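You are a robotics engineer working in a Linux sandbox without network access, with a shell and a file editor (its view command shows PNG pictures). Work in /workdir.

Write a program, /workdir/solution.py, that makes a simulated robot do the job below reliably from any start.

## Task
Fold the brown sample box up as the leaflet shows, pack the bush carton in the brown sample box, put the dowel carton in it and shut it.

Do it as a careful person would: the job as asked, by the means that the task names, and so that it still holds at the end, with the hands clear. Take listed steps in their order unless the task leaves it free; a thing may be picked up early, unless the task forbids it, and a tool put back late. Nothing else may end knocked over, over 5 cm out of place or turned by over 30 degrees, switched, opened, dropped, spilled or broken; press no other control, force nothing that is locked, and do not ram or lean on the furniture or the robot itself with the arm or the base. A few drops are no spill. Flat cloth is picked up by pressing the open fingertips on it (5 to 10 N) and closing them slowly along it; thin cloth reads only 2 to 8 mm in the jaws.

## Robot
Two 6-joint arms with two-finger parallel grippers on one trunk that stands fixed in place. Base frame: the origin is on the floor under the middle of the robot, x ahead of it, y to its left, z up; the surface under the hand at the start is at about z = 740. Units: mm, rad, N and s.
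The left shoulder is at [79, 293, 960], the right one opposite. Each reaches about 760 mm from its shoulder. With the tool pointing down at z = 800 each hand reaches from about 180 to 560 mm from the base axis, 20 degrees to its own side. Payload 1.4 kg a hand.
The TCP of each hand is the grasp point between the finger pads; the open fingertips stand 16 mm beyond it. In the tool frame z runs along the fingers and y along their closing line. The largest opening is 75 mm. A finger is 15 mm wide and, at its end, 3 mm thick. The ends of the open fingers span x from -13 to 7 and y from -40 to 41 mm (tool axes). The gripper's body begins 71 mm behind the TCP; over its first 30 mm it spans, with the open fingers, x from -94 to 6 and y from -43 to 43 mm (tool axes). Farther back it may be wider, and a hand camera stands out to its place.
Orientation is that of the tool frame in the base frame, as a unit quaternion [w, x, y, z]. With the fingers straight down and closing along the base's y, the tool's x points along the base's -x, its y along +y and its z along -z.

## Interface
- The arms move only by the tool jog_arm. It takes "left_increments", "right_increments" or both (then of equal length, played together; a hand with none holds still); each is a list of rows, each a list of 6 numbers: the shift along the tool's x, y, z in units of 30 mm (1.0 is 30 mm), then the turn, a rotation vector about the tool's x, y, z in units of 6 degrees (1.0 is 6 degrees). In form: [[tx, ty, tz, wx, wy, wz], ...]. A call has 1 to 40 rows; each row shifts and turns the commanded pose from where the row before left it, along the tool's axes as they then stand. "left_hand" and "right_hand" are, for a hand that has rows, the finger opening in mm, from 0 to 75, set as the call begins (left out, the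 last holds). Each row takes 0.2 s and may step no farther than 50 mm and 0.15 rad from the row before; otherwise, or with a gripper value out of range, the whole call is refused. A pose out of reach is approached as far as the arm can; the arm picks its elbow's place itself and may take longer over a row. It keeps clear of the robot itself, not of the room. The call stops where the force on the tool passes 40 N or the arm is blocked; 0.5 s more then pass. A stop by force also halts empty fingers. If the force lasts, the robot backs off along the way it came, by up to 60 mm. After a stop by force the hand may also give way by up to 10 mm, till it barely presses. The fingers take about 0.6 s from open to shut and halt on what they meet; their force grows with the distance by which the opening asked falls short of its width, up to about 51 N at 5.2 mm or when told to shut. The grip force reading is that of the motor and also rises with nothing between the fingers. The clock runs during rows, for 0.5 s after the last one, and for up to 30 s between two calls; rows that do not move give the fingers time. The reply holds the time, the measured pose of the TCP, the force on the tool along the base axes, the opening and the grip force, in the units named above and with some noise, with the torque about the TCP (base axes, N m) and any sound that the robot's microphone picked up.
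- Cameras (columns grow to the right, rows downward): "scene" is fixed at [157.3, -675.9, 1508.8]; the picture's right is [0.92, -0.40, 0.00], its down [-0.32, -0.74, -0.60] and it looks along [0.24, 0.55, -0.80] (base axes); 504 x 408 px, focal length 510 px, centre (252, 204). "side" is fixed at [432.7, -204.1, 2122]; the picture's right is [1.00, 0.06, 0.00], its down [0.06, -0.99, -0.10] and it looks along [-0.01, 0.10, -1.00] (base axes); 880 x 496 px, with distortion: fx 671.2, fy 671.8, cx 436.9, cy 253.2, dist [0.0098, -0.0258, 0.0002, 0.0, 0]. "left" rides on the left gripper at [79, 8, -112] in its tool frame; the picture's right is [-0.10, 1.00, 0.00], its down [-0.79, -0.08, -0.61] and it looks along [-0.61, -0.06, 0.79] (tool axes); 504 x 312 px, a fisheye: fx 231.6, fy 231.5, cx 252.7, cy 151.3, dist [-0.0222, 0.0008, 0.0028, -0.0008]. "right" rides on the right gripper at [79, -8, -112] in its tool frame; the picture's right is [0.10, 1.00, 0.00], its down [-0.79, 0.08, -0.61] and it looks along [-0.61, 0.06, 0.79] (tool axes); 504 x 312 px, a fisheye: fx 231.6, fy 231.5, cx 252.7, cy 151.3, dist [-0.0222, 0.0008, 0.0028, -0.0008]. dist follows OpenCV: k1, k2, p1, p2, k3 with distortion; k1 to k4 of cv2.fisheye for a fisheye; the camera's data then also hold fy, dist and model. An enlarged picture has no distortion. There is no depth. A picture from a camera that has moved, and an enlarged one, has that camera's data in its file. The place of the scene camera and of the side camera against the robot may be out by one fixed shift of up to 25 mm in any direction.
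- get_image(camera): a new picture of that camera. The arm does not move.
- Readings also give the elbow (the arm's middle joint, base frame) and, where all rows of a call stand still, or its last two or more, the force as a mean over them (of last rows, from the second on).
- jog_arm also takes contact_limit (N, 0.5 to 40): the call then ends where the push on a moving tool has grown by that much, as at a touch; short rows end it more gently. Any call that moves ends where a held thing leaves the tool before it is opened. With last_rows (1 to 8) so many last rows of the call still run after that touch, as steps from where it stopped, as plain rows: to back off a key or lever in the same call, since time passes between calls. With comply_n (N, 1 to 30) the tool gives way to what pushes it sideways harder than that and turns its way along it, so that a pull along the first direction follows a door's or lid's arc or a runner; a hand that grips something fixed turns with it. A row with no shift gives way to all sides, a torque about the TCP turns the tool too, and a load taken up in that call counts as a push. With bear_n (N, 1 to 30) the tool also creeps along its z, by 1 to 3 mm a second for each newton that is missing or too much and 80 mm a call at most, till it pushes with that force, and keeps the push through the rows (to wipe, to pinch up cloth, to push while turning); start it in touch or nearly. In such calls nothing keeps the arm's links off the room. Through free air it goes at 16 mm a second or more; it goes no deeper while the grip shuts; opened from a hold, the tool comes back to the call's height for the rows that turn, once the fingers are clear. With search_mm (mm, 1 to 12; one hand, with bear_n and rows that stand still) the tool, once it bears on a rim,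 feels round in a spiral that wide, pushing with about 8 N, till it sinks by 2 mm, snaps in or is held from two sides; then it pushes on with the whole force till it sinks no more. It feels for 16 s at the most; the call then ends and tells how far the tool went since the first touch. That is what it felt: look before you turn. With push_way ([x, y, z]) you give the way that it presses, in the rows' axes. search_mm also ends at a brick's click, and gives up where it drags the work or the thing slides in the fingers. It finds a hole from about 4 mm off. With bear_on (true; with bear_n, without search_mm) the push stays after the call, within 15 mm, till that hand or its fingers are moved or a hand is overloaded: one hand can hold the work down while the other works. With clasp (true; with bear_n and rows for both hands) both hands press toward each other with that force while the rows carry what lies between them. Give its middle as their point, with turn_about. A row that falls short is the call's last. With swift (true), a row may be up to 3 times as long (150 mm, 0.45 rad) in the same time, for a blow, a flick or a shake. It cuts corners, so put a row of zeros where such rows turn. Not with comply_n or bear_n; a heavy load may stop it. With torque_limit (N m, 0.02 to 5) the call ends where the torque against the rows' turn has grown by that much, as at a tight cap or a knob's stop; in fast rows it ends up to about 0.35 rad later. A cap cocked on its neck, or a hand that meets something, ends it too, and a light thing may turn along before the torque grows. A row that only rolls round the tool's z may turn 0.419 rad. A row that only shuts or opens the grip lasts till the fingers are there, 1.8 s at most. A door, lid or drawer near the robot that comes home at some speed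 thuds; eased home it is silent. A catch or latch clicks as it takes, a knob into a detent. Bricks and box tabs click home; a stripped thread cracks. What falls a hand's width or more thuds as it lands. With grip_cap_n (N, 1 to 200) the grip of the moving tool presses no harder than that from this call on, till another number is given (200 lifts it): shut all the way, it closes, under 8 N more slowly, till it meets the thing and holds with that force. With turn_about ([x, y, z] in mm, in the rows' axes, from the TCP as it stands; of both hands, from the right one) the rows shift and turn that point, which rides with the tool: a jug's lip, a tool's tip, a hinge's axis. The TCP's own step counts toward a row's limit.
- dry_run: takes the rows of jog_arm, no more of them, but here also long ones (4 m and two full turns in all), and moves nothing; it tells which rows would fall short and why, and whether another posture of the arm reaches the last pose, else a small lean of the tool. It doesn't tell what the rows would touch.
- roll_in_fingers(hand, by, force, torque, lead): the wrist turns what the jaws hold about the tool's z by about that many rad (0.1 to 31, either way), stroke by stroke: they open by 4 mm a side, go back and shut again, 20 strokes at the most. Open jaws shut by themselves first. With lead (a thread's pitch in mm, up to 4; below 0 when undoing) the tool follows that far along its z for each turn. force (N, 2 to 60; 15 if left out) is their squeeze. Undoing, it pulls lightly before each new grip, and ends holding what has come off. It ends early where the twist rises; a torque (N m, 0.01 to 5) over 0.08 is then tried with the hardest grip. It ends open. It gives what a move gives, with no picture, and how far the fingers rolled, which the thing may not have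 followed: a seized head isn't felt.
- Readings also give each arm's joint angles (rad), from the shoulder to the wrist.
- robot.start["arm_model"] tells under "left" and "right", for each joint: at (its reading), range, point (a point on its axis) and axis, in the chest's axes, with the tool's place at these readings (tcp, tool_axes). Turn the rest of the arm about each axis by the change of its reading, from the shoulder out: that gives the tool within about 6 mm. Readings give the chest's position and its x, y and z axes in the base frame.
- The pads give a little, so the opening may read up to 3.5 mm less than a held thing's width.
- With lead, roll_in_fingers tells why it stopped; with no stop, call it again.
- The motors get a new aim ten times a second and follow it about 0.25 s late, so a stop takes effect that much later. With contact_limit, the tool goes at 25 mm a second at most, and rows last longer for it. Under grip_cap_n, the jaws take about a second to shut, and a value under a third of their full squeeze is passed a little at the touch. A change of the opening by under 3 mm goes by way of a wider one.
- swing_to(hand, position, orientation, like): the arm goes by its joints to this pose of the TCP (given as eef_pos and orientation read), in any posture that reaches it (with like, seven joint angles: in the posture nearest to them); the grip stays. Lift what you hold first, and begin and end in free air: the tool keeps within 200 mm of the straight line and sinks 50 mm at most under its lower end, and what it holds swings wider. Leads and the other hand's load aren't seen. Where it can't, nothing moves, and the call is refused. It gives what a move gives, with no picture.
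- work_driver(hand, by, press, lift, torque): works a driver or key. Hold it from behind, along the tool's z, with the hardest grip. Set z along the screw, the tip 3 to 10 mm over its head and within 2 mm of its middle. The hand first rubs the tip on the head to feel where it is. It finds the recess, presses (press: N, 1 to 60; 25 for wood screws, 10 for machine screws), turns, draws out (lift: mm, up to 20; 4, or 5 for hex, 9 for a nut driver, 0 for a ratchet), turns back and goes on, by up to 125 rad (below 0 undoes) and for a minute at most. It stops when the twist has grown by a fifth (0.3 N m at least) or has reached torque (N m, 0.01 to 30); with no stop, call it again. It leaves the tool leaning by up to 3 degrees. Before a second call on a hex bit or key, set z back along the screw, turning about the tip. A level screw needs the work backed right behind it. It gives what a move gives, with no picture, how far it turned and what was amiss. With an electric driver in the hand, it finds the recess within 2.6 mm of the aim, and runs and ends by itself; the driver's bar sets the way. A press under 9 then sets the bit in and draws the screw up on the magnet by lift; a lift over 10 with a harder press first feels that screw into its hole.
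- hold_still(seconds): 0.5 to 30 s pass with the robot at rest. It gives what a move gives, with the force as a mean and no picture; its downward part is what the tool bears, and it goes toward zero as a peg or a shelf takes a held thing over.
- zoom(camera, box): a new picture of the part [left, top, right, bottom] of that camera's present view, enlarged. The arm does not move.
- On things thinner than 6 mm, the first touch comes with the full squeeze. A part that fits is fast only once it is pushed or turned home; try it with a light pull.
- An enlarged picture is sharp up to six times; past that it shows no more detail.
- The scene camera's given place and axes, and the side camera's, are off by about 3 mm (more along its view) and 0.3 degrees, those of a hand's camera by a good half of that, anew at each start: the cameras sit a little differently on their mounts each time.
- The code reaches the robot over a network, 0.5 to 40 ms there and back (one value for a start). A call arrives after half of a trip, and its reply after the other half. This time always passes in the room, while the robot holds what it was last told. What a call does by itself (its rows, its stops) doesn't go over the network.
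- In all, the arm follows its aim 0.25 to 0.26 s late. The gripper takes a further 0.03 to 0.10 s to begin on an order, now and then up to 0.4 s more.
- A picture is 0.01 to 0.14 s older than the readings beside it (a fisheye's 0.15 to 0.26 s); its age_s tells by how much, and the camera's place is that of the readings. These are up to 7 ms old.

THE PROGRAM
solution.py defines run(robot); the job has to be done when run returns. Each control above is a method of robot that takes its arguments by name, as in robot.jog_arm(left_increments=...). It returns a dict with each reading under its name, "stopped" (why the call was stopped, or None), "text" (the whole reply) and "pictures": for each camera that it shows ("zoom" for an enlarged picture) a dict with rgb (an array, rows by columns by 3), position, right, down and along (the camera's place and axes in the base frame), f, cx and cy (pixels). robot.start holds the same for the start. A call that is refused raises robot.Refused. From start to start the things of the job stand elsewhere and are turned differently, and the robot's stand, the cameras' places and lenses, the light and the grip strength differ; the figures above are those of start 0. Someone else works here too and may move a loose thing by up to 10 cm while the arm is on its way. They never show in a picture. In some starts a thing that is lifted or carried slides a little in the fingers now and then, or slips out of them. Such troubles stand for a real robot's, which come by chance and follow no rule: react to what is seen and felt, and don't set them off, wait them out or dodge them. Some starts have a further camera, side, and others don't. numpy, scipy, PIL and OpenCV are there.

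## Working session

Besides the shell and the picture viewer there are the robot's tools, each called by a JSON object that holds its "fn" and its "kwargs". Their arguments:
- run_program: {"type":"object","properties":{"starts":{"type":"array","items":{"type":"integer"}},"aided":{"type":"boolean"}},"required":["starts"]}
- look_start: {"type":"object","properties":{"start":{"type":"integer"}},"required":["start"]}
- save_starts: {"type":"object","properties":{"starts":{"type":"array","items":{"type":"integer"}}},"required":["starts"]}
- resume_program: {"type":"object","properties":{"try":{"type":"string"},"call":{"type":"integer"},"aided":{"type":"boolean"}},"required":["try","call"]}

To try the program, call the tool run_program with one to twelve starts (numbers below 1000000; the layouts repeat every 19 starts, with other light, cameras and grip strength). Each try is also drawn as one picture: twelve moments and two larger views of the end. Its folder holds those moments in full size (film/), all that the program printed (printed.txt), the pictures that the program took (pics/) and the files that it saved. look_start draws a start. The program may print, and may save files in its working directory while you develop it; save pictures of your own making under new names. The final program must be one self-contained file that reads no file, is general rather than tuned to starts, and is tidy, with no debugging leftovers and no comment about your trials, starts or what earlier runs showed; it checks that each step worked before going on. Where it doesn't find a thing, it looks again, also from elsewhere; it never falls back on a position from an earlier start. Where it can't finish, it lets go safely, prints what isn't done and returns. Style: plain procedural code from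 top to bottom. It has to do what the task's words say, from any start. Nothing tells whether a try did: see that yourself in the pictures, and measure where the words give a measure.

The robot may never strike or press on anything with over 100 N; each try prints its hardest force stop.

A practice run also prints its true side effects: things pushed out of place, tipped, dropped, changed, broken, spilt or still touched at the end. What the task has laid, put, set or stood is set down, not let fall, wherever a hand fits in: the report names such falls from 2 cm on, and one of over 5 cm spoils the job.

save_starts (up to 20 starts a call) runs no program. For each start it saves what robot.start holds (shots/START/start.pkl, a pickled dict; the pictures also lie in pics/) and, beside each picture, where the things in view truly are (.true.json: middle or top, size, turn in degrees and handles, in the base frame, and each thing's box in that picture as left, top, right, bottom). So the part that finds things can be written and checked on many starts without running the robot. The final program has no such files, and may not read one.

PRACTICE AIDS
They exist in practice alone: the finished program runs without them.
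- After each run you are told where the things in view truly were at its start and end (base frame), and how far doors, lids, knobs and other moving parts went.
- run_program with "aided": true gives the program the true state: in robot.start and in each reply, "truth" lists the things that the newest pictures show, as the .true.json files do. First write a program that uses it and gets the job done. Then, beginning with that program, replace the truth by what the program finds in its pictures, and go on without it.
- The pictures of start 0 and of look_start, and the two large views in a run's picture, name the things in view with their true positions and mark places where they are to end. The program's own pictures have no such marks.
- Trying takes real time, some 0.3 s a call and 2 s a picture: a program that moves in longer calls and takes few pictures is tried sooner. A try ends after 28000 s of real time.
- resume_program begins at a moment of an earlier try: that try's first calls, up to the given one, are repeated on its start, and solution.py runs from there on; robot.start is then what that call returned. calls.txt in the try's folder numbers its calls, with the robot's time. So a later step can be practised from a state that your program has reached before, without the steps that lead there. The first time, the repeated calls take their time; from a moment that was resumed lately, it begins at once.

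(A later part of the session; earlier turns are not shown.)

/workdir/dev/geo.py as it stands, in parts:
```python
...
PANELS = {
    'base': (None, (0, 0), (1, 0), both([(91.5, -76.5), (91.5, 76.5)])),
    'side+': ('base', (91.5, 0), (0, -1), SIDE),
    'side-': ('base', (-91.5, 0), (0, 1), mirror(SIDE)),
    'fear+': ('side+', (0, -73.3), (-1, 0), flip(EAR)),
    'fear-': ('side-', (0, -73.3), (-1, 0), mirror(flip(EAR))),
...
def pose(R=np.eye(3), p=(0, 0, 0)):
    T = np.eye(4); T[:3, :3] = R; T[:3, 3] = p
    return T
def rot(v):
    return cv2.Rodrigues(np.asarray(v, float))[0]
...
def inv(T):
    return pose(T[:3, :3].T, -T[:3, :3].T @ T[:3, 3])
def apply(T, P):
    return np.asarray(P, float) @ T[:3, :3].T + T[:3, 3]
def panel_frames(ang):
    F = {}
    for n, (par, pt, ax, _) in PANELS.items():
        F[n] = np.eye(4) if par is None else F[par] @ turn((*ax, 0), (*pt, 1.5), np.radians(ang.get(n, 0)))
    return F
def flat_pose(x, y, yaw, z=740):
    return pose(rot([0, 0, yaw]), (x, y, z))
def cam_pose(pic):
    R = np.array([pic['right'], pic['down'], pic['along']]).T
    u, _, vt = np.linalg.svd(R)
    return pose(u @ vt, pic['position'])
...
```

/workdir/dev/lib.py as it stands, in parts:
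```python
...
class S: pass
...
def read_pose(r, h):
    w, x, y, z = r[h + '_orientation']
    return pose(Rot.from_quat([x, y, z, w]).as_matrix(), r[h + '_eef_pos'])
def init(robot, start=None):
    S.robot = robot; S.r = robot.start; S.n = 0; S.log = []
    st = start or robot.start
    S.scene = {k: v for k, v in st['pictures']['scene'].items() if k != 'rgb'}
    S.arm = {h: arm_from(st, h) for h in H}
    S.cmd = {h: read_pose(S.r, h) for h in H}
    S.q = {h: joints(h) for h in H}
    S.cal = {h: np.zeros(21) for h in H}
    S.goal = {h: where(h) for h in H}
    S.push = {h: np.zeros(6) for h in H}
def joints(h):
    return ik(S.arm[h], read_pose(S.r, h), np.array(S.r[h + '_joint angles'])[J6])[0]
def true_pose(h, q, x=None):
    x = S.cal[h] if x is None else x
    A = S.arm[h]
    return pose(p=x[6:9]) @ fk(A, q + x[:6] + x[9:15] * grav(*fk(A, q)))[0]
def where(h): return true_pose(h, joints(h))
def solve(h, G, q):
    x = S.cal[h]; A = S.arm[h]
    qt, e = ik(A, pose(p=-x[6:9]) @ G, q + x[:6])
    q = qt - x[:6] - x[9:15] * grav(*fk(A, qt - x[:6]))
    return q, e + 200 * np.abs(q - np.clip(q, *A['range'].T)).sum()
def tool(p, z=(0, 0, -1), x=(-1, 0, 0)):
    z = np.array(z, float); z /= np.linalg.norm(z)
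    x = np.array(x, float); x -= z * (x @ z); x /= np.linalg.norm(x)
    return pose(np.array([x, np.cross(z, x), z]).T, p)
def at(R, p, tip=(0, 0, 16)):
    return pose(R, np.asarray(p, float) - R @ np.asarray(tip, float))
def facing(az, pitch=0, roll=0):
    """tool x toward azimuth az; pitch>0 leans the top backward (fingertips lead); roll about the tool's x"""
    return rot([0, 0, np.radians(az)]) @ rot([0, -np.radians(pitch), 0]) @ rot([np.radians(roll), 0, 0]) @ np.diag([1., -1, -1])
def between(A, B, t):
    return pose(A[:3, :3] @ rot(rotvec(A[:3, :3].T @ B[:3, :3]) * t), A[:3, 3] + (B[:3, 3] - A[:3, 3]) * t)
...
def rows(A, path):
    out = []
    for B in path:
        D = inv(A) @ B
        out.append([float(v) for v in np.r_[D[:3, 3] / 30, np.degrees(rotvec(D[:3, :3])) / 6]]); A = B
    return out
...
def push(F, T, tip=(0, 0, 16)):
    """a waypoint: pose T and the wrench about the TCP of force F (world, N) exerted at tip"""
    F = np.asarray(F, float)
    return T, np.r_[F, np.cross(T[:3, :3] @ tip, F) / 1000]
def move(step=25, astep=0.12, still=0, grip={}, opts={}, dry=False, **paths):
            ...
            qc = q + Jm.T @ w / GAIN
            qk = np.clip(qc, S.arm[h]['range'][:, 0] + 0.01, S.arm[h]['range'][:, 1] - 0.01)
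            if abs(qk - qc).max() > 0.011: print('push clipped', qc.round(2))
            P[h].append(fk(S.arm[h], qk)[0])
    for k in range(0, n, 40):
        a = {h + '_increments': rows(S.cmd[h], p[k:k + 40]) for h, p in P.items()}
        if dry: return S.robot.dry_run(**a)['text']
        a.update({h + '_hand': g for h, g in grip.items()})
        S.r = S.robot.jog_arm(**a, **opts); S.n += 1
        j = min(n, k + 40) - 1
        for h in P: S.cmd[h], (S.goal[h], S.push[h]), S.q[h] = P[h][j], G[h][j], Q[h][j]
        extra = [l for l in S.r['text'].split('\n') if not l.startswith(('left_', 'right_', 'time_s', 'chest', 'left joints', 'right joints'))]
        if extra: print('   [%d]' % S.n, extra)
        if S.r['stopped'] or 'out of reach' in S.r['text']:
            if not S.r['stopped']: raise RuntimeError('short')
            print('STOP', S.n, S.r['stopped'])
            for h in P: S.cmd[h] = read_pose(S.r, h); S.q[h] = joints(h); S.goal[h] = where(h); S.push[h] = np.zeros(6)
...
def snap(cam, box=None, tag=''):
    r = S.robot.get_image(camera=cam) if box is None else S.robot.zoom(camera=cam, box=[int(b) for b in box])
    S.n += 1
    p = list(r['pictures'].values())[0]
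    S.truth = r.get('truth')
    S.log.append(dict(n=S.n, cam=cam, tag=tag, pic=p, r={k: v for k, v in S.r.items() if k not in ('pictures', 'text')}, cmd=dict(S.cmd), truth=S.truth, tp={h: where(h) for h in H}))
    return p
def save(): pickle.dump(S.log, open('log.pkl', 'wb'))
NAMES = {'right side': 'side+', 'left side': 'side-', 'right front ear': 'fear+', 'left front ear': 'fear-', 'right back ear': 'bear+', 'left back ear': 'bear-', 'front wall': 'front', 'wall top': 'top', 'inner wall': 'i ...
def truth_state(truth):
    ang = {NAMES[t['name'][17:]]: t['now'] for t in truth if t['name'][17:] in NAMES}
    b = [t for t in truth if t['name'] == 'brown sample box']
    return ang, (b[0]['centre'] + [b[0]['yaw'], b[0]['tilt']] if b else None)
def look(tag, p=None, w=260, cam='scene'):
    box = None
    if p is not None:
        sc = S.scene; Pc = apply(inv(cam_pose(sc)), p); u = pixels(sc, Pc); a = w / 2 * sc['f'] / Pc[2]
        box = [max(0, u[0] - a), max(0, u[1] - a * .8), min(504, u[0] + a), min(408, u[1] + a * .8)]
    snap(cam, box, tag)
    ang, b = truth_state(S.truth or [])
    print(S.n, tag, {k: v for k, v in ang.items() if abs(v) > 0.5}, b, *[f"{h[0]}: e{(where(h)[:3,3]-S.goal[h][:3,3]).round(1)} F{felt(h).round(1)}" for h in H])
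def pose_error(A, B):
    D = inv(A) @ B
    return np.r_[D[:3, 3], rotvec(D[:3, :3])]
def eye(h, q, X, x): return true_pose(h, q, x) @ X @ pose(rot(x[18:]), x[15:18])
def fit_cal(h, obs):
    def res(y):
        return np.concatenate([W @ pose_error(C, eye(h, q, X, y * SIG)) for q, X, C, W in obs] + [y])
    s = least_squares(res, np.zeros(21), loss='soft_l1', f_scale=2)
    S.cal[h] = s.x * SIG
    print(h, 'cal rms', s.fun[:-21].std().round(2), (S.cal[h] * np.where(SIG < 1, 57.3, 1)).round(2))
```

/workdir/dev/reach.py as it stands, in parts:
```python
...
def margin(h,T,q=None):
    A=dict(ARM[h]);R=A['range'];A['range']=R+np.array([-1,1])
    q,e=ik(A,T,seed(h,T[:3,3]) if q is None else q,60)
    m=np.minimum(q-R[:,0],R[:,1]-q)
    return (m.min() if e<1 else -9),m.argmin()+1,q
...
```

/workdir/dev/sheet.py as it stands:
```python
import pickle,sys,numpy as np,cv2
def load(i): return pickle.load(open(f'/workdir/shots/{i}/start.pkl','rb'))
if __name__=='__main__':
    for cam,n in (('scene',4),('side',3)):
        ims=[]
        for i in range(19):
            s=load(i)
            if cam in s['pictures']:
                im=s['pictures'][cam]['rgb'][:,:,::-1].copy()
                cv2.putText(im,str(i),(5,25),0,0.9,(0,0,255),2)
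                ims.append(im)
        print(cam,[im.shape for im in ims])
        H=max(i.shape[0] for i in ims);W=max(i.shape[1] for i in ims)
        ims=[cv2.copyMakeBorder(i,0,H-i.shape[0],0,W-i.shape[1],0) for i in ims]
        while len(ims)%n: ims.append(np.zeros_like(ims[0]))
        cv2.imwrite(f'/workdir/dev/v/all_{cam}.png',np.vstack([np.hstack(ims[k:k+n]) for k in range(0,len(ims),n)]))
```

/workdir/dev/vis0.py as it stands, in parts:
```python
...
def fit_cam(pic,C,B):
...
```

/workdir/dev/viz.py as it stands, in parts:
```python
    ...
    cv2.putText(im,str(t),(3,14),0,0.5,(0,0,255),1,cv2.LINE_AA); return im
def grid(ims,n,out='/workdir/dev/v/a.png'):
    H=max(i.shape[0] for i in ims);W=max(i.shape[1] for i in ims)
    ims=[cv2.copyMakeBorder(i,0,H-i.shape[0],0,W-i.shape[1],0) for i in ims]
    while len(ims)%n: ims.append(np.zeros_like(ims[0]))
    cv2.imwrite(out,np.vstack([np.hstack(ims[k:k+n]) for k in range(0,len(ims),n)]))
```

```bash
cd /workdir/dev; head -8 ../runs/024_start0/calls.txt | cut -c1-200; python3 - <<'E'
s=open('lib.py').read()
s=s.replace("S.r = S.robot.jog_arm(**a, **opts); S.n += 1","keep(); S.r = S.robot.jog_arm(**a, **opts); S.n += 1")
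s=s.replace("""    r = S.robot.get_image(camera=cam) if box is None""","""    keep()
    r = S.robot.get_image(camera=cam) if box is None""")
s=s.replace("def save(): pickle.dump(S.log, open('log.pkl', 'wb'))","""def save():
    keep(); pickle.dump(S.log, open('log.pkl', 'wb')); pickle.dump(S.hist, open('hist.pkl', 'wb'))
KEEP = ('cmd', 'q', 'cal', 'goal', 'push', 'scene', 'arm', 'var')
def keep():
    import copy
    S.hist[S.n] = {k: (getattr(S, k) if k in ('scene', 'arm') else copy.deepcopy(getattr(S, k))) for k in KEEP}
def resume(robot, run, n):
    import glob
    S.robot = robot; S.r = robot.start; S.n = n; S.log = []
    S.hist = {k: v for k, v in pickle.load(open(glob.glob(f'/workdir/runs/{run:03d}_*')[0] + '/hist.pkl', 'rb')).items() if k <= n}
    for k, v in S.hist[n].items(): setattr(S, k, v)
def wait(t):
    keep(); S.r = S.robot.hold_still(seconds=t); S.n += 1
def box():
    t = {NAMES.get(e['name'][17:], e['name']): e for e in S.r['truth']}
    P = []; Q = []
    for n, p in (('side+', (91.5, 0)), ('side-', (-91.5, 0)), ('front', (0, -76.5)), ('back', (0, 76.5))):
        if n in t: P.append(p); Q.append(t[n]['pivot'][:2])
    if 'lid' in t and abs(t.get('back', {'now': 9})['now']) < 3: P.append((0, 131.7)); Q.append(t['lid']['pivot'][:2])
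    P.append((0, 0)); Q.append(t['brown sample box']['centre'][:2])
    P = np.array(P) @ [1, 1j]; Q = np.array(Q) @ [1, 1j]
    y = np.angle(((Q - Q.mean()) * np.conj(P - P.mean())).sum()); c = Q.mean() - P.mean() * np.exp(1j * y)
    return flat_pose(c.real, c.imag, y), {n: t[n]['now'] for n in t if 'now' in t[n]}
def rep(tag):
    B, a = box(); b = truth_state(S.r['truth'])[1]
    print(S.n, tag, B[:2, 3].round(1), round(np.degrees(np.arctan2(B[1, 0], B[0, 0])) % 360, 1), *([f'z{b[2]} tilt{b[4]}'] if b[2] > 742 or b[4] > 1 else []), ' '.join(f'{k}:{v:.0f}' for k, v in a.items() if abs(v) > 1.5), 'w', S.r['left_width'], S.r['right_width'])""")
s=s.replace("S.robot = robot; S.r = robot.start; S.n = 0; S.log = []\n","S.robot = robot; S.r = robot.start; S.n = 0; S.log = []; S.hist = {}; S.var = {}\n")
open('lib.py','w').write(s)
E
cat > /workdir/solution.py <<'E'
import sys; sys.path.insert(0,'/workdir/dev')
from lib import *
def run(robot):
  try:
    init(robot)
    park={'left':tool((300,330,930)),'right':tool((280,-400,930))}
    move(left=park['left'])
    S.cal=pickle.load(open('/workdir/dev/cal_0.pkl','rb'));S.goal={h:where(h) for h in H}
    B,_=box();rep('start')
    def P(B,N,z=3): return push((0,0,-N),B@at(facing(60),(0,40,z)))
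    move(right=P(B,0,60),grip={'right':75})
    move(right=P(B,12),step=10)
    rep('pressed')
    for g in ((340,-40,180),(340,-40,155),(340,-40,180)):
        G=flat_pose(g[0],g[1],np.radians(g[2]))
        move(right=P(G,12),step=8,astep=.04);rep(g)
        print((inv(box()[0])@where('right')).round(2)[:2])
    move(right=P(G,0,60));rep('up')
    move(right=park['right'])
    B,_=box()
    for h in ('right','left'):
        obs=[]
        sh=S.arm[h]['point'][0]
        for dx,dy,z,daz,pitch,roll in ((0,0,130,0,0,0),(-40,60,90,60,-15,0),(-40,-60,90,-60,-15,0),(0,60,60,-70,10,20),(0,-60,60,70,10,-20),(-60,0,150,0,15,0),(20,0,60,0,-35,0),(0,80,80,0,-10,25),(0,-30,80,0,-10,-25)):
            p=B[:3,3]+[dx,dy,z]
            az=np.degrees(np.arctan2(*(sh-p)[1::-1]))
            T=pose(facing(az+daz,pitch,roll),p)
            if solve(h,T,S.q[h])[1]>1: print('skip',dx,dy);continue
            move(**{h:T},still=1)
            pic=snap(h);C0=cam_pose(pic)
            C,n,m,cov,_=vis0.fit_cam(pic,C0,B)
            cov=cov*0.5**2+np.diag([.4]*3+[.002]*3)**2
            obs.append((joints(h),inv(read_pose(S.r,h))@C0,C,np.linalg.cholesky(np.linalg.inv(cov)).T))
        move(**{h:park[h]})
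        fit_cal(h,obs);S.goal[h]=true_pose(h,S.q[h])
    look('end',B[:3,3],600)
  finally: save()
E
```

```text
1 3.4 s jog_arm
2 4.9 s jog_arm
3 6.7 s jog_arm
4 7.8 s jog_arm
5 12.4 s jog_arm
6 37.9 s hold_still
7 39.0 s jog_arm
8 49.5 s hold_still
```

{"fn": "run_program", "kwargs": {"starts": [0], "aided": true}}

```text
start 0: the program ran to its end; ended at 73 s after 39 calls; force stops 0; side effects: none; picture: runs/025_start0/film.png
truly, at the start (base frame, mm): brown sample box middle [389.0, -144.0, 741.0], turned -175.0 degrees; bush carton middle [468.0, 199.0, 748.0], turned 18.0 degrees; brown sample box inside top [389.0, -146.0, 743.0], turned -175.0 degrees; dowel carton middle [366.0, 298.0, 748.0], turned -1.0 degrees; brown sample box inner wall middle [376.0, 21.0, 741.0], turned to -0.0 degrees (shut 90.0, open 0.0); brown sample box wall top middle [378.0, -10.0, 741.0], turned to -0.0 degrees (shut 90.0, open 0.0); brown sample box right side middle [270.0, -154.0, 741.0], turned to -0.0 degrees (shut 90.0, open 0.0); brown sample box right front ear middle [262.0, -52.0, 741.0], turned to -0.0 degrees (shut 90.0, open 0.0); brown sample box front wall middle [381.0, -40.0, 741.0], turned to -0.0 degrees (shut 90.0, open 0.0); brown sample box right back ear middle [279.0, -256.0, 741.0], turned to 0.0 degrees (shut 90.0, open 0.0); brown sample box left front ear middle [499.0, -32.0, 741.0], turned to -0.0 degrees (shut 90.0, open 0.0); brown sample box back wall middle [398.0, -248.0, 741.0], turned to -0.0 degrees (shut 90.0, open 0.0); brown sample box left side middle [508.0, -135.0, 741.0], turned to -0.0 degrees (shut 90.0, open 0.0); brown sample box right lid wing middle [298.0, -359.0, 741.0], turned to 0.0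 degrees (shut 90.0, open 0.0); brown sample box lid middle [406.0, -347.0, 741.0], turned to 0.0 degrees (shut 90.0, open 0.0); brown sample box left back ear middle [516.0, -237.0, 741.0], turned to 0.0 degrees (shut 90.0, open 0.0)
truly, at the end (base frame, mm): brown sample box middle [349.0, -75.0, 742.0], turned -177.0 degrees; bush carton middle [468.0, 199.0, 748.0], turned 18.0 degrees; brown sample box inside top [349.0, -77.0, 743.0], turned -177.0 degrees; dowel carton middle [366.0, 298.0, 748.0], turned -1.0 degrees; brown sample box lid flap middle [368.0, -372.0, 742.0], turned to 0.0 degrees (shut 90.0, open 0.0); brown sample box right lid wing middle [254.0, -288.0, 742.0], turned to 0.1 degrees (shut 90.0, open 0.0); brown sample box lid middle [362.0, -278.0, 741.0], turned to 0.0 degrees (shut 90.0, open 0.0); brown sample box right back ear middle [237.0, -185.0, 742.0], turned to 0.2 degrees (shut 90.0, open 0.0); brown sample box left lid wing middle [470.0, -275.0, 742.0], turned to 0.0 degrees (shut 90.0, open 0.0); brown sample box back wall middle [356.0, -179.0, 742.0], turned to -0.0 degrees (shut 90.0, open 0.0); brown sample box inner wall middle [339.0, 90.0, 742.0], turned to 0.0 degrees (shut 90.0, open 0.0); brown sample box wall top middle [341.0, 60.0, 742.0], turned to 0.0 degrees (shut 90.0, open 0.0); brown sample box left back ear middle [474.0, -170.0, 742.0], turned to 0.2 degrees (shut 90.0, open 0.0); brown sample box front wall middle [343.0, 29.0, 741.0], turned to -0.0 degrees (shut 90.0, open 0.0); brown sample box right side middle [230.0, -82.0, 742.0], turned to 0.2 degrees (shut 90.0, open 0.0); brown sample box right front ear middle [224.0, 20.0, 742.0], turned to 0.0 degrees (shut 90.0, open 0.0)
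truly, parts that move: brown sample box inner wall turns from 90 (shut) to 0 (open) degrees: -0 at the start, -0 to -0 on the way, 0 at the end; brown sample box wall top turns from 90 (shut) to 0 (open) degrees: -0 at the start, -0 to -0 on the way, 0 at the end; brown sample box right side turns from 90 (shut) to 0 (open) degrees: -0 at the start, -0 to 0.2 on the way, 0.2 at the end; brown sample box right front ear turns from 90 (shut) to 0 (open) degrees: -0 at the start, -0 to -0 on the way, 0 at the end; brown sample box front wall turns from 90 (shut) to 0 (open) degrees: -0 at the start, -0 to -0 on the way, -0 at the end; brown sample box right back ear turns from 90 (shut) to 0 (open) degrees: 0 at the start, 0 to 0.2 on the way, 0.2 at the end; brown sample box left front ear turns from 90 (shut) to 0 (open) degrees: -0 at the start, -0 to -0 on the way, -0 at the end; brown sample box back wall turns from 90 (shut) to 0 (open) degrees: -0 at the start, -0 to -0 on the way, -0 at the end
1 start [ 389.  -144.3] 184.7  w 75.0 75.0
3 pressed [ 389.  -144.3] 184.7  w 75.0 74.8
4 (340, -40, 180) [354.6 -86.4] 184.1  w 75.0 74.6
[[ 0.55  0.84  0.01 16.24]
 [ 0.83 -0.55  0.11 22.86]]
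5 (340, -40, 155) [350.2 -76.6] 183.5  w 75.0 74.4
[[ 0.84  0.55  0.02 30.17]
 [ 0.54 -0.83  0.12 29.66]]
6 (340, -40, 180) [349.7 -75.6] 183.5  w 75.0 74.8
[[ 0.56  0.83  0.03 17.1 ]
 [ 0.83 -0.56  0.06 21.67]]
7 up [349.4 -75.3] 183.4  w 75.0 75.0
right cal rms 1.4 [ 0.36 -0.85 -0.63  4.11  2.01 -0.92 13.43  2.75 -5.14  0.    0.08  0.05  0.58  0.17  0.02 -0.89 -0.19 -1.26 -0.14 -0.01  0.02]
skip 0 0
skip 0 60
skip 0 -60
skip -60 0
left cal rms 1.64 [ 0.25 -0.88  0.41 -0.22  1.32  5.79  1.96  4.9  -0.06  0.    0.08  0.04  0.09  0.07  0.   -1.54 -1.85  1.45 -0.02 -0.06 -0.02]
39 end {} [349.0, -75.0, 742.0, -177.0, 0] l: e[-1.1 -0.   0.5] F[ 0.1 -0.1 -0.3] r: e[-0.2 -0.3 -1.4] F[-0.   0.   1.1]
```

```bash
cd /workdir/dev
cat > ops.py <<'E'
from lib import *
PARK={'left':tool((280,330,930)),'right':tool((280,-380,930))}
UP=np.array([0,0,1.])
def crease(B,n,along=0,ang={}):
    par,pt,ax,_=PANELS[n]
    R=np.array([[-ax[1],ax[0],0],[-ax[0],-ax[1],0],[0,0,1.]]).T
    return B@panel_frames(ang)[par]@pose(R,(*pt,0))@pose(p=(0,along,0))
def home_az(h,p): return np.degrees(np.arctan2(*(S.arm[h]['point'][0]-p)[1::-1]))
def lean(h,p,tilt,daz=0):
    a=home_az(h,p)
    return at(facing(a,-tilt)@rot([0,0,-np.radians(daz)]),p)
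def raised(T,d): return pose(p=(0,0,d))@T
def tip(h): return apply(where(h),(0,0,16))
def rolled(r,s): return rot([0,-np.radians(r),0])@facing(90*s)
def lift(h,C,width,s,top):
    def A(r,w,N=0,z=2.5,f=1,a=3): return push((0,0,-N),C@at(rolled(r,s),(a,0,z),(0,-s*w/2,16)),(0,-s*w/2*f,16))
    w=width+4.7
    move(**{h:A(0,w,0,75,a=-1)},grip={h:w})
    move(**{h:[A(-3,w,0,6,a=-1),A(-3,w,12,f=.4,a=-1)]},step=12)
    move(**{h:A(-3,w-4,12,f=.4,a=1)},grip={h:w-10},still=2)
    w=S.r[h+'_width']
    move(**{h:[A(r,w,N) for r,N in ((5,11),(15,10),(28,8),(top,8-3*(top-28)/32))]},astep=.06);rep('lifted')
    wait(3)
    move(**{h:A(top,75,4)},grip={h:75},still=2)
    move(**{h:[A(top*.6,75,0,20,a=-4),A(0,75,0,80,a=-8)]});rep('let go')
def drag(B,G,pts,N=8):
    def T(h,B): 
        p=apply(B,(*pts[h],2));return lean(h,p,20)
    move(**{h:raised(T(h,B),50) for h in pts},grip={h:0 for h in pts})
    move(**{h:[raised(T(h,B),5),push((0,0,-N),T(h,B))] for h in pts},step=12)
    off={h:tip(h)-apply(B,(*pts[h],2)) for h in pts}
    for k in range(3):
        P={}
        for h in pts:
            d=(apply(G,(*pts[h],2))+off[h]-tip(h))*[1,1,0];L=np.linalg.norm(d)
            P[h]=(d/max(L,6)*.4*N-N*UP,L)
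        print('err',[P[h][1].round(1) for h in pts])
        if max(P[h][1] for h in pts)<4: break
        n=int(max(P[h][1] for h in pts)/12)+2
        move(**{h:[push(P[h][0],T(h,between(B,G,j/n))) for j in range(1,n+1)] for h in pts},step=50);B=G
        rep('drag')
    move(**{h:[push((0,0,-3),T(h,G)),raised(T(h,G),15),raised(T(h,G),60)] for h in pts});rep('up')
def calibrate(h,B):
    obs=[]
    c=B[:3,3]+[0,60 if h=='left' else -60,0]
    for dx,dy,z,daz,pitch,roll in ((0,0,130,0,-10,0),(-40,60,90,60,-15,0),(-40,-60,90,-60,-15,0),(0,60,60,-70,10,20),(0,-60,60,70,10,-20),(-60,0,150,0,10,0),(20,0,60,0,-35,0),(0,80,80,0,-10,25),(0,-30,80,0,-10,-25)):
        p=c+[dx,dy,z]
        T=pose(facing(home_az(h,p)+daz,pitch,roll),p)
        if solve(h,T,S.q[h])[1]>1: print('skip',dx,dy);continue
        move(**{h:T},still=1)
        pic=snap(h);C0=cam_pose(pic)
        C,n,m,cov,_=vis0.fit_cam(pic,C0,B)
        cov=cov*0.5**2+np.diag([.4]*3+[.002]*3)**2
        obs.append((joints(h),inv(read_pose(S.r,h))@C0,C,np.linalg.cholesky(np.linalg.inv(cov)).T))
    move(**{h:PARK[h]})
    fit_cal(h,obs);S.goal[h]=true_pose(h,S.q[h])
E
cat > /workdir/solution.py <<'E'
import sys; sys.path.insert(0,'/workdir/dev')
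from ops import *
def run(robot):
  try:
    init(robot)
    move(left=PARK['left'])
    S.cal=pickle.load(open('/workdir/dev/cal_0.pkl','rb'));S.goal={h:where(h) for h in H}
    B,_=box();rep('start')
    drag(B,flat_pose(340,-40,np.pi),{'left':(0,-110),'right':(0,170)})
    move(**PARK)
    B,_=box()
    for h in H: calibrate(h,B)
    look('cal',B[:3,3],600)
    lift('right',crease(box()[0],'side+',50),55.3,1,42)
    lift('right',crease(box()[0],'side-',-20),55.3,-1,50)
    move(**PARK)
    look('end',B[:3,3],500)
  finally: save()
E
```

```text
(no output)
```

{"fn": "run_program", "kwargs": {"starts": [0], "aided": true}}

```text
start 0: the program crashed; ended at 80 s after 47 calls; force stops 0; side effects: none; picture: runs/026_start0/film.png
truly, at the start (base frame, mm): brown sample box middle [389.0, -144.0, 741.0], turned -175.0 degrees; bush carton middle [468.0, 199.0, 748.0], turned 18.0 degrees; brown sample box inside top [389.0, -146.0, 743.0], turned -175.0 degrees; dowel carton middle [366.0, 298.0, 748.0], turned -1.0 degrees; brown sample box inner wall middle [376.0, 21.0, 741.0], turned to -0.0 degrees (shut 90.0, open 0.0); brown sample box wall top middle [378.0, -10.0, 741.0], turned to -0.0 degrees (shut 90.0, open 0.0); brown sample box right side middle [270.0, -154.0, 741.0], turned to -0.0 degrees (shut 90.0, open 0.0); brown sample box right front ear middle [262.0, -52.0, 741.0], turned to -0.0 degrees (shut 90.0, open 0.0); brown sample box front wall middle [381.0, -40.0, 741.0], turned to -0.0 degrees (shut 90.0, open 0.0); brown sample box right back ear middle [279.0, -256.0, 741.0], turned to 0.0 degrees (shut 90.0, open 0.0); brown sample box left front ear middle [499.0, -32.0, 741.0], turned to -0.0 degrees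 (shut 90.0, open 0.0); brown sample box back wall middle [398.0, -248.0, 741.0], turned to -0.0 degrees (shut 90.0, open 0.0); brown sample box left side middle [508.0, -135.0, 741.0], turned to -0.0 degrees (shut 90.0, open 0.0); brown sample box right lid wing middle [298.0, -359.0, 741.0], turned to 0.0 degrees (shut 90.0, open 0.0); brown sample box lid middle [406.0, -347.0, 741.0], turned to 0.0 degrees (shut 90.0, open 0.0); brown sample box left back ear middle [516.0, -237.0, 741.0], turned to 0.0 degrees (shut 90.0, open 0.0)
truly, at the end (base frame, mm): brown sample box middle [351.0, -63.0, 742.0], turned -177.0 degrees; bush carton middle [468.0, 199.0, 748.0], turned 18.0 degrees; brown sample box inside top [351.0, -64.0, 743.0], turned -177.0 degrees; dowel carton middle [366.0, 298.0, 748.0], turned -1.0 degrees; brown sample box right side middle [232.0, -69.0, 742.0], turned to 0.1 degrees (shut 90.0, open 0.0); brown sample box right back ear middle [237.0, -171.0, 742.0], turned to 0.0 degrees (shut 90.0, open 0.0); brown sample box back wall middle [356.0, -167.0, 742.0], turned to 0.0 degrees (shut 90.0, open 0.0); brown sample box right front ear middle [226.0, 33.0, 742.0], turned to 0.2 degrees (shut 90.0, open 0.0); brown sample box right lid wing middle [254.0, -275.0, 742.0], turned to 0.3 degrees (shut 90.0, open 0.0); brown sample box lid middle [361.0, -266.0, 742.0], turned to -0.0 degrees (shut 90.0, open 0.0); brown sample box front wall middle [345.0, 41.0, 742.0], turned to -0.1 degrees (shut 90.0, open 0.0); brown sample box wall top middle [344.0, 72.0, 742.0], turned to -0.1 degrees (shut 90.0, open 0.0); brown sample box left side middle [470.0, -57.0, 742.0], turned to 0.1 degrees (shut 90.0, open 0.0); brown sample box left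 back ear middle [475.0, -159.0, 742.0], turned to 0.0 degrees (shut 90.0, open 0.0); brown sample box inner wall middle [342.0, 103.0, 742.0], turned to 0.3 degrees (shut 90.0, open 0.0); brown sample box lid flap middle [366.0, -360.0, 742.0], turned to 0.1 degrees (shut 90.0, open 0.0)
truly, parts that move: brown sample box inner wall turns from 90 (shut) to 0 (open) degrees: -0 at the start, -0 to 0.3 on the way, 0.3 at the end; brown sample box wall top turns from 90 (shut) to 0 (open) degrees: -0 at the start, -0.1 to 0.5 on the way, -0.1 at the end; brown sample box right side turns from 90 (shut) to 0 (open) degrees: -0 at the start, -0 to 0.1 on the way, 0.1 at the end; brown sample box right front ear turns from 90 (shut) to 0 (open) degrees: -0 at the start, -0 to 0.2 on the way, 0.2 at the end; brown sample box front wall turns from 90 (shut) to 0 (open) degrees: -0 at the start, -0.1 to -0 on the way, -0.1 at the end; brown sample box right back ear turns from 90 (shut) to 0 (open) degrees: 0 at the start, 0 to 0 on the way, 0 at the end; brown sample box left front ear turns from 90 (shut) to 0 (open) degrees: -0 at the start, -0 to 0.2 on the way, 0.2 at the end; brown sample box back wall turns from 90 (shut) to 0 (open) degrees: -0 at the start, -0 to -0 on the way, 0 at the end
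1 start [ 389.  -144.3] 184.7  w 75.0 75.0
err [np.float64(112.1), np.float64(121.3)]
4 drag [351.  -63.1] 183.0  w 0.0 0.0
err [np.float64(2.4), np.float64(13.5)]
5 drag [351.  -62.6] 183.0  w 0.0 0.0
err [np.float64(2.5), np.float64(12.0)]
6 drag [351.  -62.6] 183.0  w 0.0 0.0
7 up [351.  -62.6] 183.0  w 0.0 0.0
skip 0 -60
left cal rms 1.5 [-0.13 -0.89  0.32 -0.34  1.05  5.62 -0.02  2.15 -0.33 -0.    0.1   0.04  0.43 -0.1  -0.01 -1.35 -0.79  0.18 -0.13  0.05  0.06]
right cal rms 1.27 [ 0.46 -1.3  -0.36  4.09  1.97 -1.01 14.86  2.82 -6.39 -0.    0.09  0.05  0.53  0.1   0.01 -1.04  0.23 -1.26 -0.08  0.    0.03]
45 cal {} [351.0, -63.0, 742.0, -177.0, 0] l: e[0.9 0.3 0.1] F[-0.1 -0.2 -0.2] r: e[-0.1  2.4 -1.5] F[-0.1 -0.3  1.2]
   [47] ["right hand out of reach, approached as far as the arm can: row 3 (row 3: the arm would meet the robot's body; short by 5.0 mm and 0.0 rad)"]
Traceback (most recent call last):
  File "solution.py", line 14, in run
    lift('right',crease(box()[0],'side+',50),55.3,1,42)
    ~~~~^^^^^^^^^^^^^^^^^^^^^^^^^^^^^^^^^^^^^^^^^^^^^^^
  File "/workdir/dev/ops.py", line 19, in lift
    move(**{h:[A(-3,w,0,6,a=-1),A(-3,w,12,f=.4,a=-1)]},step=12)
    ~~~~^^^^^^^^^^^^^^^^^^^^^^^^^^^^^^^^^^^^^^^^^^^^^^^^^^^^^^^
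  File "/workdir/dev/lib.py", line 96, in move
    if not S.r['stopped']: raise RuntimeError('short')
                           ^^^^^^^^^^^^^^^^^^^^^^^^^^^
RuntimeError: short
```

```bash
cat > /workdir/solution.py <<'E'
import sys,re; sys.path.insert(0,'/workdir/dev')
from ops import *
def run(robot):
    init(robot)
    move(left=PARK['left'])
    for z in (756,730):
      for az in (-90,90,180,-135):
        out=[]
        for y in (-260,-200,-150,-100,-50,0,50):
            path=[pose(facing(az),(380,y,850))]+[pose(facing(az),(x,y,z)) for x in range(330,140,-10)]
            t=robot.dry_run(right_increments=rows(S.cmd['right'],path))['text']
            m=re.search(r'row (\d+): ([^;]*)',t)
            out.append(f'{y}:{350-10*int(m[1])}{m[2][-9:]}' if m else f'{y}:ok')
        print(z,az,out)
    print(t)
E
```

```text
(no output)
```

{"fn": "run_program", "kwargs": {"starts": [0]}}

```text
start 0: the program ran to its end; ended at 4 s after 57 calls; force stops 0; side effects: none; picture: runs/027_start0/film.png
truly, at the start (base frame, mm): brown sample box middle [389.0, -144.0, 741.0], turned -175.0 degrees; bush carton middle [468.0, 199.0, 748.0], turned 18.0 degrees; brown sample box inside top [389.0, -146.0, 743.0], turned -175.0 degrees; dowel carton middle [366.0, 298.0, 748.0], turned -1.0 degrees; brown sample box inner wall middle [376.0, 21.0, 741.0], turned to -0.0 degrees (shut 90.0, open 0.0); brown sample box wall top middle [378.0, -10.0, 741.0], turned to -0.0 degrees (shut 90.0, open 0.0); brown sample box right side middle [270.0, -154.0, 741.0], turned to -0.0 degrees (shut 90.0, open 0.0); brown sample box right front ear middle [262.0, -52.0, 741.0], turned to -0.0 degrees (shut 90.0, open 0.0); brown sample box front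 wall middle [381.0, -40.0, 741.0], turned to -0.0 degrees (shut 90.0, open 0.0); brown sample box right back ear middle [279.0, -256.0, 741.0], turned to 0.0 degrees (shut 90.0, open 0.0); brown sample box left front ear middle [499.0, -32.0, 741.0], turned to -0.0 degrees (shut 90.0, open 0.0); brown sample box back wall middle [398.0, -248.0, 741.0], turned to -0.0 degrees (shut 90.0, open 0.0); brown sample box left side middle [508.0, -135.0, 741.0], turned to -0.0 degrees (shut 90.0, open 0.0); brown sample box right lid wing middle [298.0, -359.0, 741.0], turned to 0.0 degrees (shut 90.0, open 0.0); brown sample box lid middle [406.0, -347.0, 741.0], turned to 0.0 degrees (shut 90.0, open 0.0); brown sample box left back ear middle [516.0, -237.0, 741.0], turned to 0.0 degrees (shut 90.0, open 0.0)
truly, at the end (base frame, mm): brown sample box middle [389.0, -144.0, 741.0], turned -175.0 degrees; bush carton middle [468.0, 199.0, 748.0], turned 18.0 degrees; brown sample box inside top [389.0, -146.0, 743.0], turned -175.0 degrees; dowel carton middle [366.0, 298.0, 748.0], turned -1.0 degrees; brown sample box right side middle [270.0, -154.0, 741.0], turned to -0.0 degrees (shut 90.0, open 0.0); brown sample box right front ear middle [262.0, -52.0, 741.0], turned to -0.0 degrees (shut 90.0, open 0.0); brown sample box front wall middle [381.0, -40.0, 741.0], turned to -0.0 degrees (shut 90.0, open 0.0); brown sample box right back ear middle [279.0, -256.0, 741.0], turned to 0.0 degrees (shut 90.0, open 0.0); brown sample box wall top middle [378.0, -10.0, 741.0], turned to -0.0 degrees (shut 90.0, open 0.0); brown sample box inner wall middle [376.0, 21.0, 741.0], turned to -0.0 degrees (shut 90.0, open 0.0); brown sample box back wall middle [398.0, -248.0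, 741.0], turned to -0.0 degrees (shut 90.0, open 0.0); brown sample box left side middle [508.0, -135.0, 741.0], turned to -0.0 degrees (shut 90.0, open 0.0); brown sample box left front ear middle [499.0, -32.0, 741.0], turned to -0.0 degrees (shut 90.0, open 0.0); brown sample box right lid wing middle [298.0, -359.0, 741.0], turned to 0.0 degrees (shut 90.0, open 0.0); brown sample box lid middle [406.0, -347.0, 741.0], turned to 0.0 degrees (shut 90.0, open 0.0); brown sample box left back ear middle [516.0, -237.0, 741.0], turned to 0.0 degrees (shut 90.0, open 0.0)
truly, parts that move: brown sample box inner wall turns from 90 (shut) to 0 (open) degrees: -0 at the start, -0 to -0 on the way, -0 at the end; brown sample box wall top turns from 90 (shut) to 0 (open) degrees: -0 at the start, -0 to -0 on the way, -0 at the end; brown sample box right side turns from 90 (shut) to 0 (open) degrees: -0 at the start, -0 to -0 on the way, -0 at the end; brown sample box right front ear turns from 90 (shut) to 0 (open) degrees: -0 at the start, -0 to -0 on the way, -0 at the end; brown sample box front wall turns from 90 (shut) to 0 (open) degrees: -0 at the start, -0 to -0 on the way, -0 at the end; brown sample box right back ear turns from 90 (shut) to 0 (open) degrees: 0 at the start, 0 to 0 on the way, 0 at the end; brown sample box left front ear turns from 90 (shut) to 0 (open) degrees: -0 at the start, -0 to -0 on the way, -0 at the end; brown sample box back wall turns from 90 (shut) to 0 (open) degrees: -0 at the start, -0 to -0 on the way, -0 at the end
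756 -90 ["-260:220ot's body", "-200:220ot's body", "-150:220ot's body", "-100:220ot's body", "-50:220ot's body", "0:220ot's body", "50:220ot's body"]
756 90 ["-260:220ot's body", "-200:220ot's body", '-150:250shoulder)', '-100:330shoulder)', '-50:340shoulder)', '0:340shoulder)', '50:340shoulder)']
756 180 ["-260:200ot's body", "-200:190ot's body", "-150:160ot's body", "-100:160ot's body", "-50:160ot's body", "0:160ot's body", "50:160ot's body"]
756 -135 ["-260:210ot's body", "-200:210ot's body", "-150:210ot's body", "-100:210ot's body", "-50:210ot's body", "0:210ot's body", "50:210ot's body"]
730 -90 ["-260:220ot's body", "-200:220ot's body", "-150:220ot's body", "-100:220ot's body", "-50:220ot's body", "0:220ot's body", "50:220ot's body"]
730 90 ["-260:220ot's body", "-200:220ot's body", '-150:250shoulder)', '-100:330shoulder)', '-50:340shoulder)', '0:340shoulder)', '50:340shoulder)']
730 180 ["-260:260ot's body", "-200:260ot's body", "-150:260ot's body", "-100:260ot's body", "-50:260ot's body", "0:260ot's body", "50:260ot's body"]
730 -135 ["-260:230ot's body", "-200:230ot's body", "-150:230ot's body", "-100:230ot's body", "-50:230ot's body", "0:230ot's body", "50:230ot's body"]
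right hand would fall short: row 12, 13, 14, 15, 16, 17, 18, 19, 20 (row 12: the arm would meet the robot's body; short by 7.0 mm and 0.0 rad; no clear posture reaches the last pose from here)
```

View /workdir/runs/026_start0/film.png

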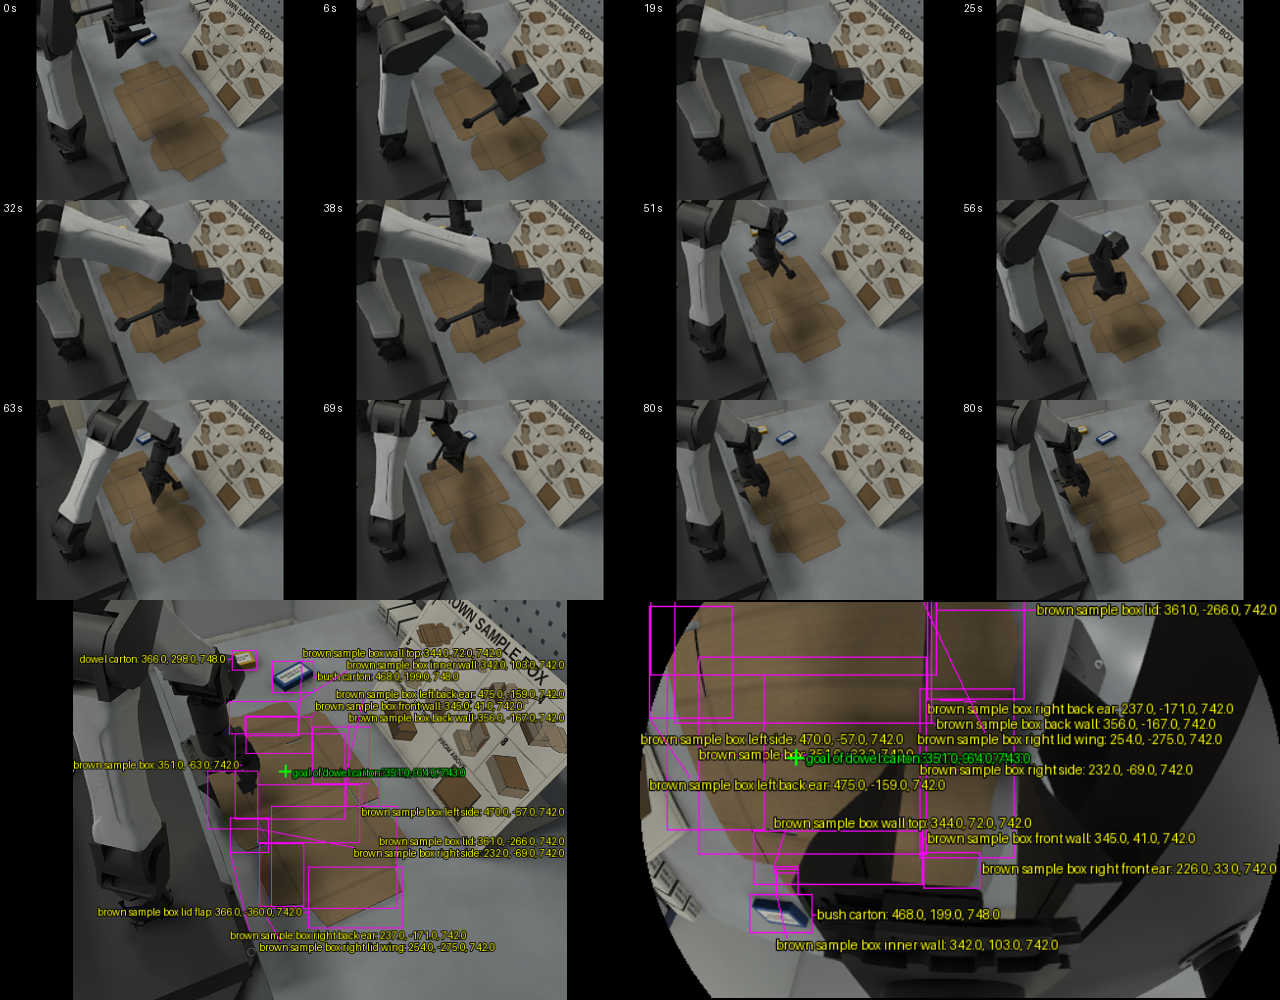

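```bash
cd /workdir/dev
cat > reach2.py <<'E'
from reach import *
import ops
for c,yaw in (((393,-20),173),((393,0),173),((393,-20),160)):
  B=flat_pose(*c,np.radians(yaw))
  for name,h,alongs in (('side+','right',(0,55)),('side+','left',(-55,)),('wing+','right',(200,)),('inner','left',(0,50))):
    for al in alongs:
      C=ops.crease(B,name,al)
      for s in (1,-1):
        out=[]
        for pit in (0,-15,-30,15,30):
          ok=[r for r in range(0,80,5) if margin(h,C@at(ops.rolled(r,s)@rot([0,np.radians(pit),0]),(0,0,3),(0,-25*s,16)))[0]>0.08]
          out.append(f'p{pit}:{ok[0]}-{ok[-1]}' if ok else f'p{pit}:-')
        print(c,yaw,name,h,al,s,*out)
E
python3 reach2.py
```

```text
(393, -20) 173 side+ right 0 1 p0:0-35 p-15:0-50 p-30:0-60 p15:0-20 p30:-
(393, -20) 173 side+ right 0 -1 p0:- p-15:- p-30:- p15:- p30:65-65
(393, -20) 173 side+ right 55 1 p0:0-40 p-15:0-50 p-30:0-60 p15:0-30 p30:0-15
(393, -20) 173 side+ right 55 -1 p0:50-50 p-15:- p-30:- p15:50-55 p30:50-55
(393, -20) 173 side+ left -55 1 p0:35-40 p-15:- p-30:- p15:20-45 p30:0-55
(393, -20) 173 side+ left -55 -1 p0:0-35 p-15:0-40 p-30:0-50 p15:0-25 p30:0-15
(393, -20) 173 wing+ right 200 1 p0:0-50 p-15:0-55 p-30:0-55 p15:0-45 p30:0-40
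(393, -20) 173 wing+ right 200 -1 p0:0-55 p-15:25-50 p-30:40-40 p15:0-60 p30:0-65
(393, -20) 173 inner left 0 1 p0:0-40 p-15:0-55 p-30:0-70 p15:0-15 p30:-
(393, -20) 173 inner left 0 -1 p0:- p-15:- p-30:- p15:- p30:-
(393, -20) 173 inner left 50 1 p0:0-45 p-15:0-60 p-30:0-70 p15:0-30 p30:0-0
(393, -20) 173 inner left 50 -1 p0:- p-15:- p-30:- p15:- p30:-
(393, 0) 173 side+ right 0 1 p0:0-35 p-15:0-50 p-30:0-60 p15:0-15 p30:-
(393, 0) 173 side+ right 0 -1 p0:- p-15:- p-30:- p15:- p30:-
(393, 0) 173 side+ right 55 1 p0:0-40 p-15:0-50 p-30:0-60 p15:0-30 p30:0-10
(393, 0) 173 side+ right 55 -1 p0:- p-15:- p-30:- p15:- p30:65-65
(393, 0) 173 side+ left -55 1 p0:30-40 p-15:- p-30:- p15:10-45 p30:0-55
(393, 0) 173 side+ left -55 -1 p0:0-35 p-15:0-40 p-30:0-50 p15:0-30 p30:0-20
(393, 0) 173 wing+ right 200 1 p0:0-50 p-15:0-55 p-30:0-60 p15:0-45 p30:0-40
(393, 0) 173 wing+ right 200 -1 p0:15-55 p-15:30-45 p-30:- p15:0-60 p30:0-65
(393, 0) 173 inner left 0 1 p0:0-45 p-15:0-60 p-30:0-75 p15:0-20 p30:-
(393, 0) 173 inner left 0 -1 p0:- p-15:- p-30:- p15:- p30:-
(393, 0) 173 inner left 50 1 p0:0-50 p-15:0-65 p-30:0-75 p15:0-35 p30:0-5
(393, 0) 173 inner left 50 -1 p0:- p-15:- p-30:- p15:- p30:-
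(393, -20) 160 side+ right 0 1 p0:0-40 p-15:0-60 p-30:0-75 p15:0-15 p30:-
(393, -20) 160 side+ right 0 -1 p0:- p-15:- p-30:- p15:- p30:-
(393, -20) 160 side+ right 55 1 p0:0-50 p-15:0-60 p-30:0-70 p15:0-35 p30:0-5
(393, -20) 160 side+ right 55 -1 p0:- p-15:- p-30:- p15:70-70 p30:-
(393, -20) 160 side+ left -55 1 p0:0-35 p-15:5-30 p-30:- p15:0-40 p30:0-45
(393, -20) 160 side+ left -55 -1 p0:0-30 p-15:0-35 p-30:0-40 p15:0-25 p30:0-20
(393, -20) 160 wing+ right 200 1 p0:0-60 p-15:0-65 p-30:0-70 p15:0-55 p30:0-45
(393, -20) 160 wing+ right 200 -1 p0:45-65 p-15:50-55 p-30:- p15:35-75 p30:15-75
(393, -20) 160 inner left 0 1 p0:0-45 p-15:0-70 p-30:0-75 p15:- p30:-
(393, -20) 160 inner left 0 -1 p0:- p-15:- p-30:- p15:- p30:-
(393, -20) 160 inner left 50 1 p0:0-55 p-15:0-70 p-30:0-75 p15:0-30 p30:-
(393, -20) 160 inner left 50 -1 p0:- p-15:- p-30:- p15:- p30:-
```

```bash
cd /workdir/dev; cat >> ops.py <<'E'
def hold(h,p,N=14,tilt=25,daz=0):
    T=lean(h,p,tilt,daz)
    move(**{h:raised(T,90)},grip={h:0})
    move(**{h:[raised(T,8),push((0,0,-N),T)]},step=20)
def unhold(h,d=90):
    T=S.goal[h];move(**{h:[raised(T,4),raised(T,d)]})
def arc(r,th,out=0):
    t=np.radians(th);return np.array([r*np.cos(t)+out*np.sin(t),0,1.5+r*np.sin(t)-out*np.cos(t)])
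def fold2(h,C,width,s,Fn=4):
    o=(0,s*37.5,16);R=C[:3,:3]
    def A(p,F=(0,0,0),r=-4): return push(R@F,C@at(rolled(r,s),p,o),o)
    move(**{h:A((width+3,0,70))},grip={h:75})
    move(**{h:[A((width+3,0,5)),A((width+3,0,0),(0,0,-4))]},step=12)
    print(apply(inv(C)@where(h),o).round(1))
    move(**{h:A((width,0,0),(-Fn-3,0,-3))},still=1)
    print(apply(inv(C)@where(h),o).round(1));rep('caught')
    for ths in ((0,5,10,15,20),(25,30,35,40)):
        move(**{h:[A(arc(width,t,1.5),(-Fn*(1-t/80),0,1)) for t in ths]})
        print(apply(inv(C)@where(h),o).round(1));rep(ths[-1])
    move(**{h:[A(p,(-1,0,0)) for p in ((25,0,35),(10,0,38),arc(42,90,1.5),arc(42,105,1.5),arc(42,125,1.5))]},step=8)
    print(apply(inv(C)@where(h),o).round(1));rep('over')
    wait(8)
    move(**{h:[A(p) for p in (arc(44,105,3),arc(48,80,3),arc(54,60,5),(35,0,90))]});rep('off')
E
cat > /workdir/solution.py <<'E'
import sys; sys.path.insert(0,'/workdir/dev')
from ops import *
def run(robot):
  try:
    resume(robot,26,45)
    B,_=box()
    hold('left',apply(B,(45,-50,2)));rep('hold')
    fold2('right',crease(B,'side-',-45),55.3,-1)
    look('end',B[:3,3],500)
  finally: save()
E
```

```text
(no output)
```

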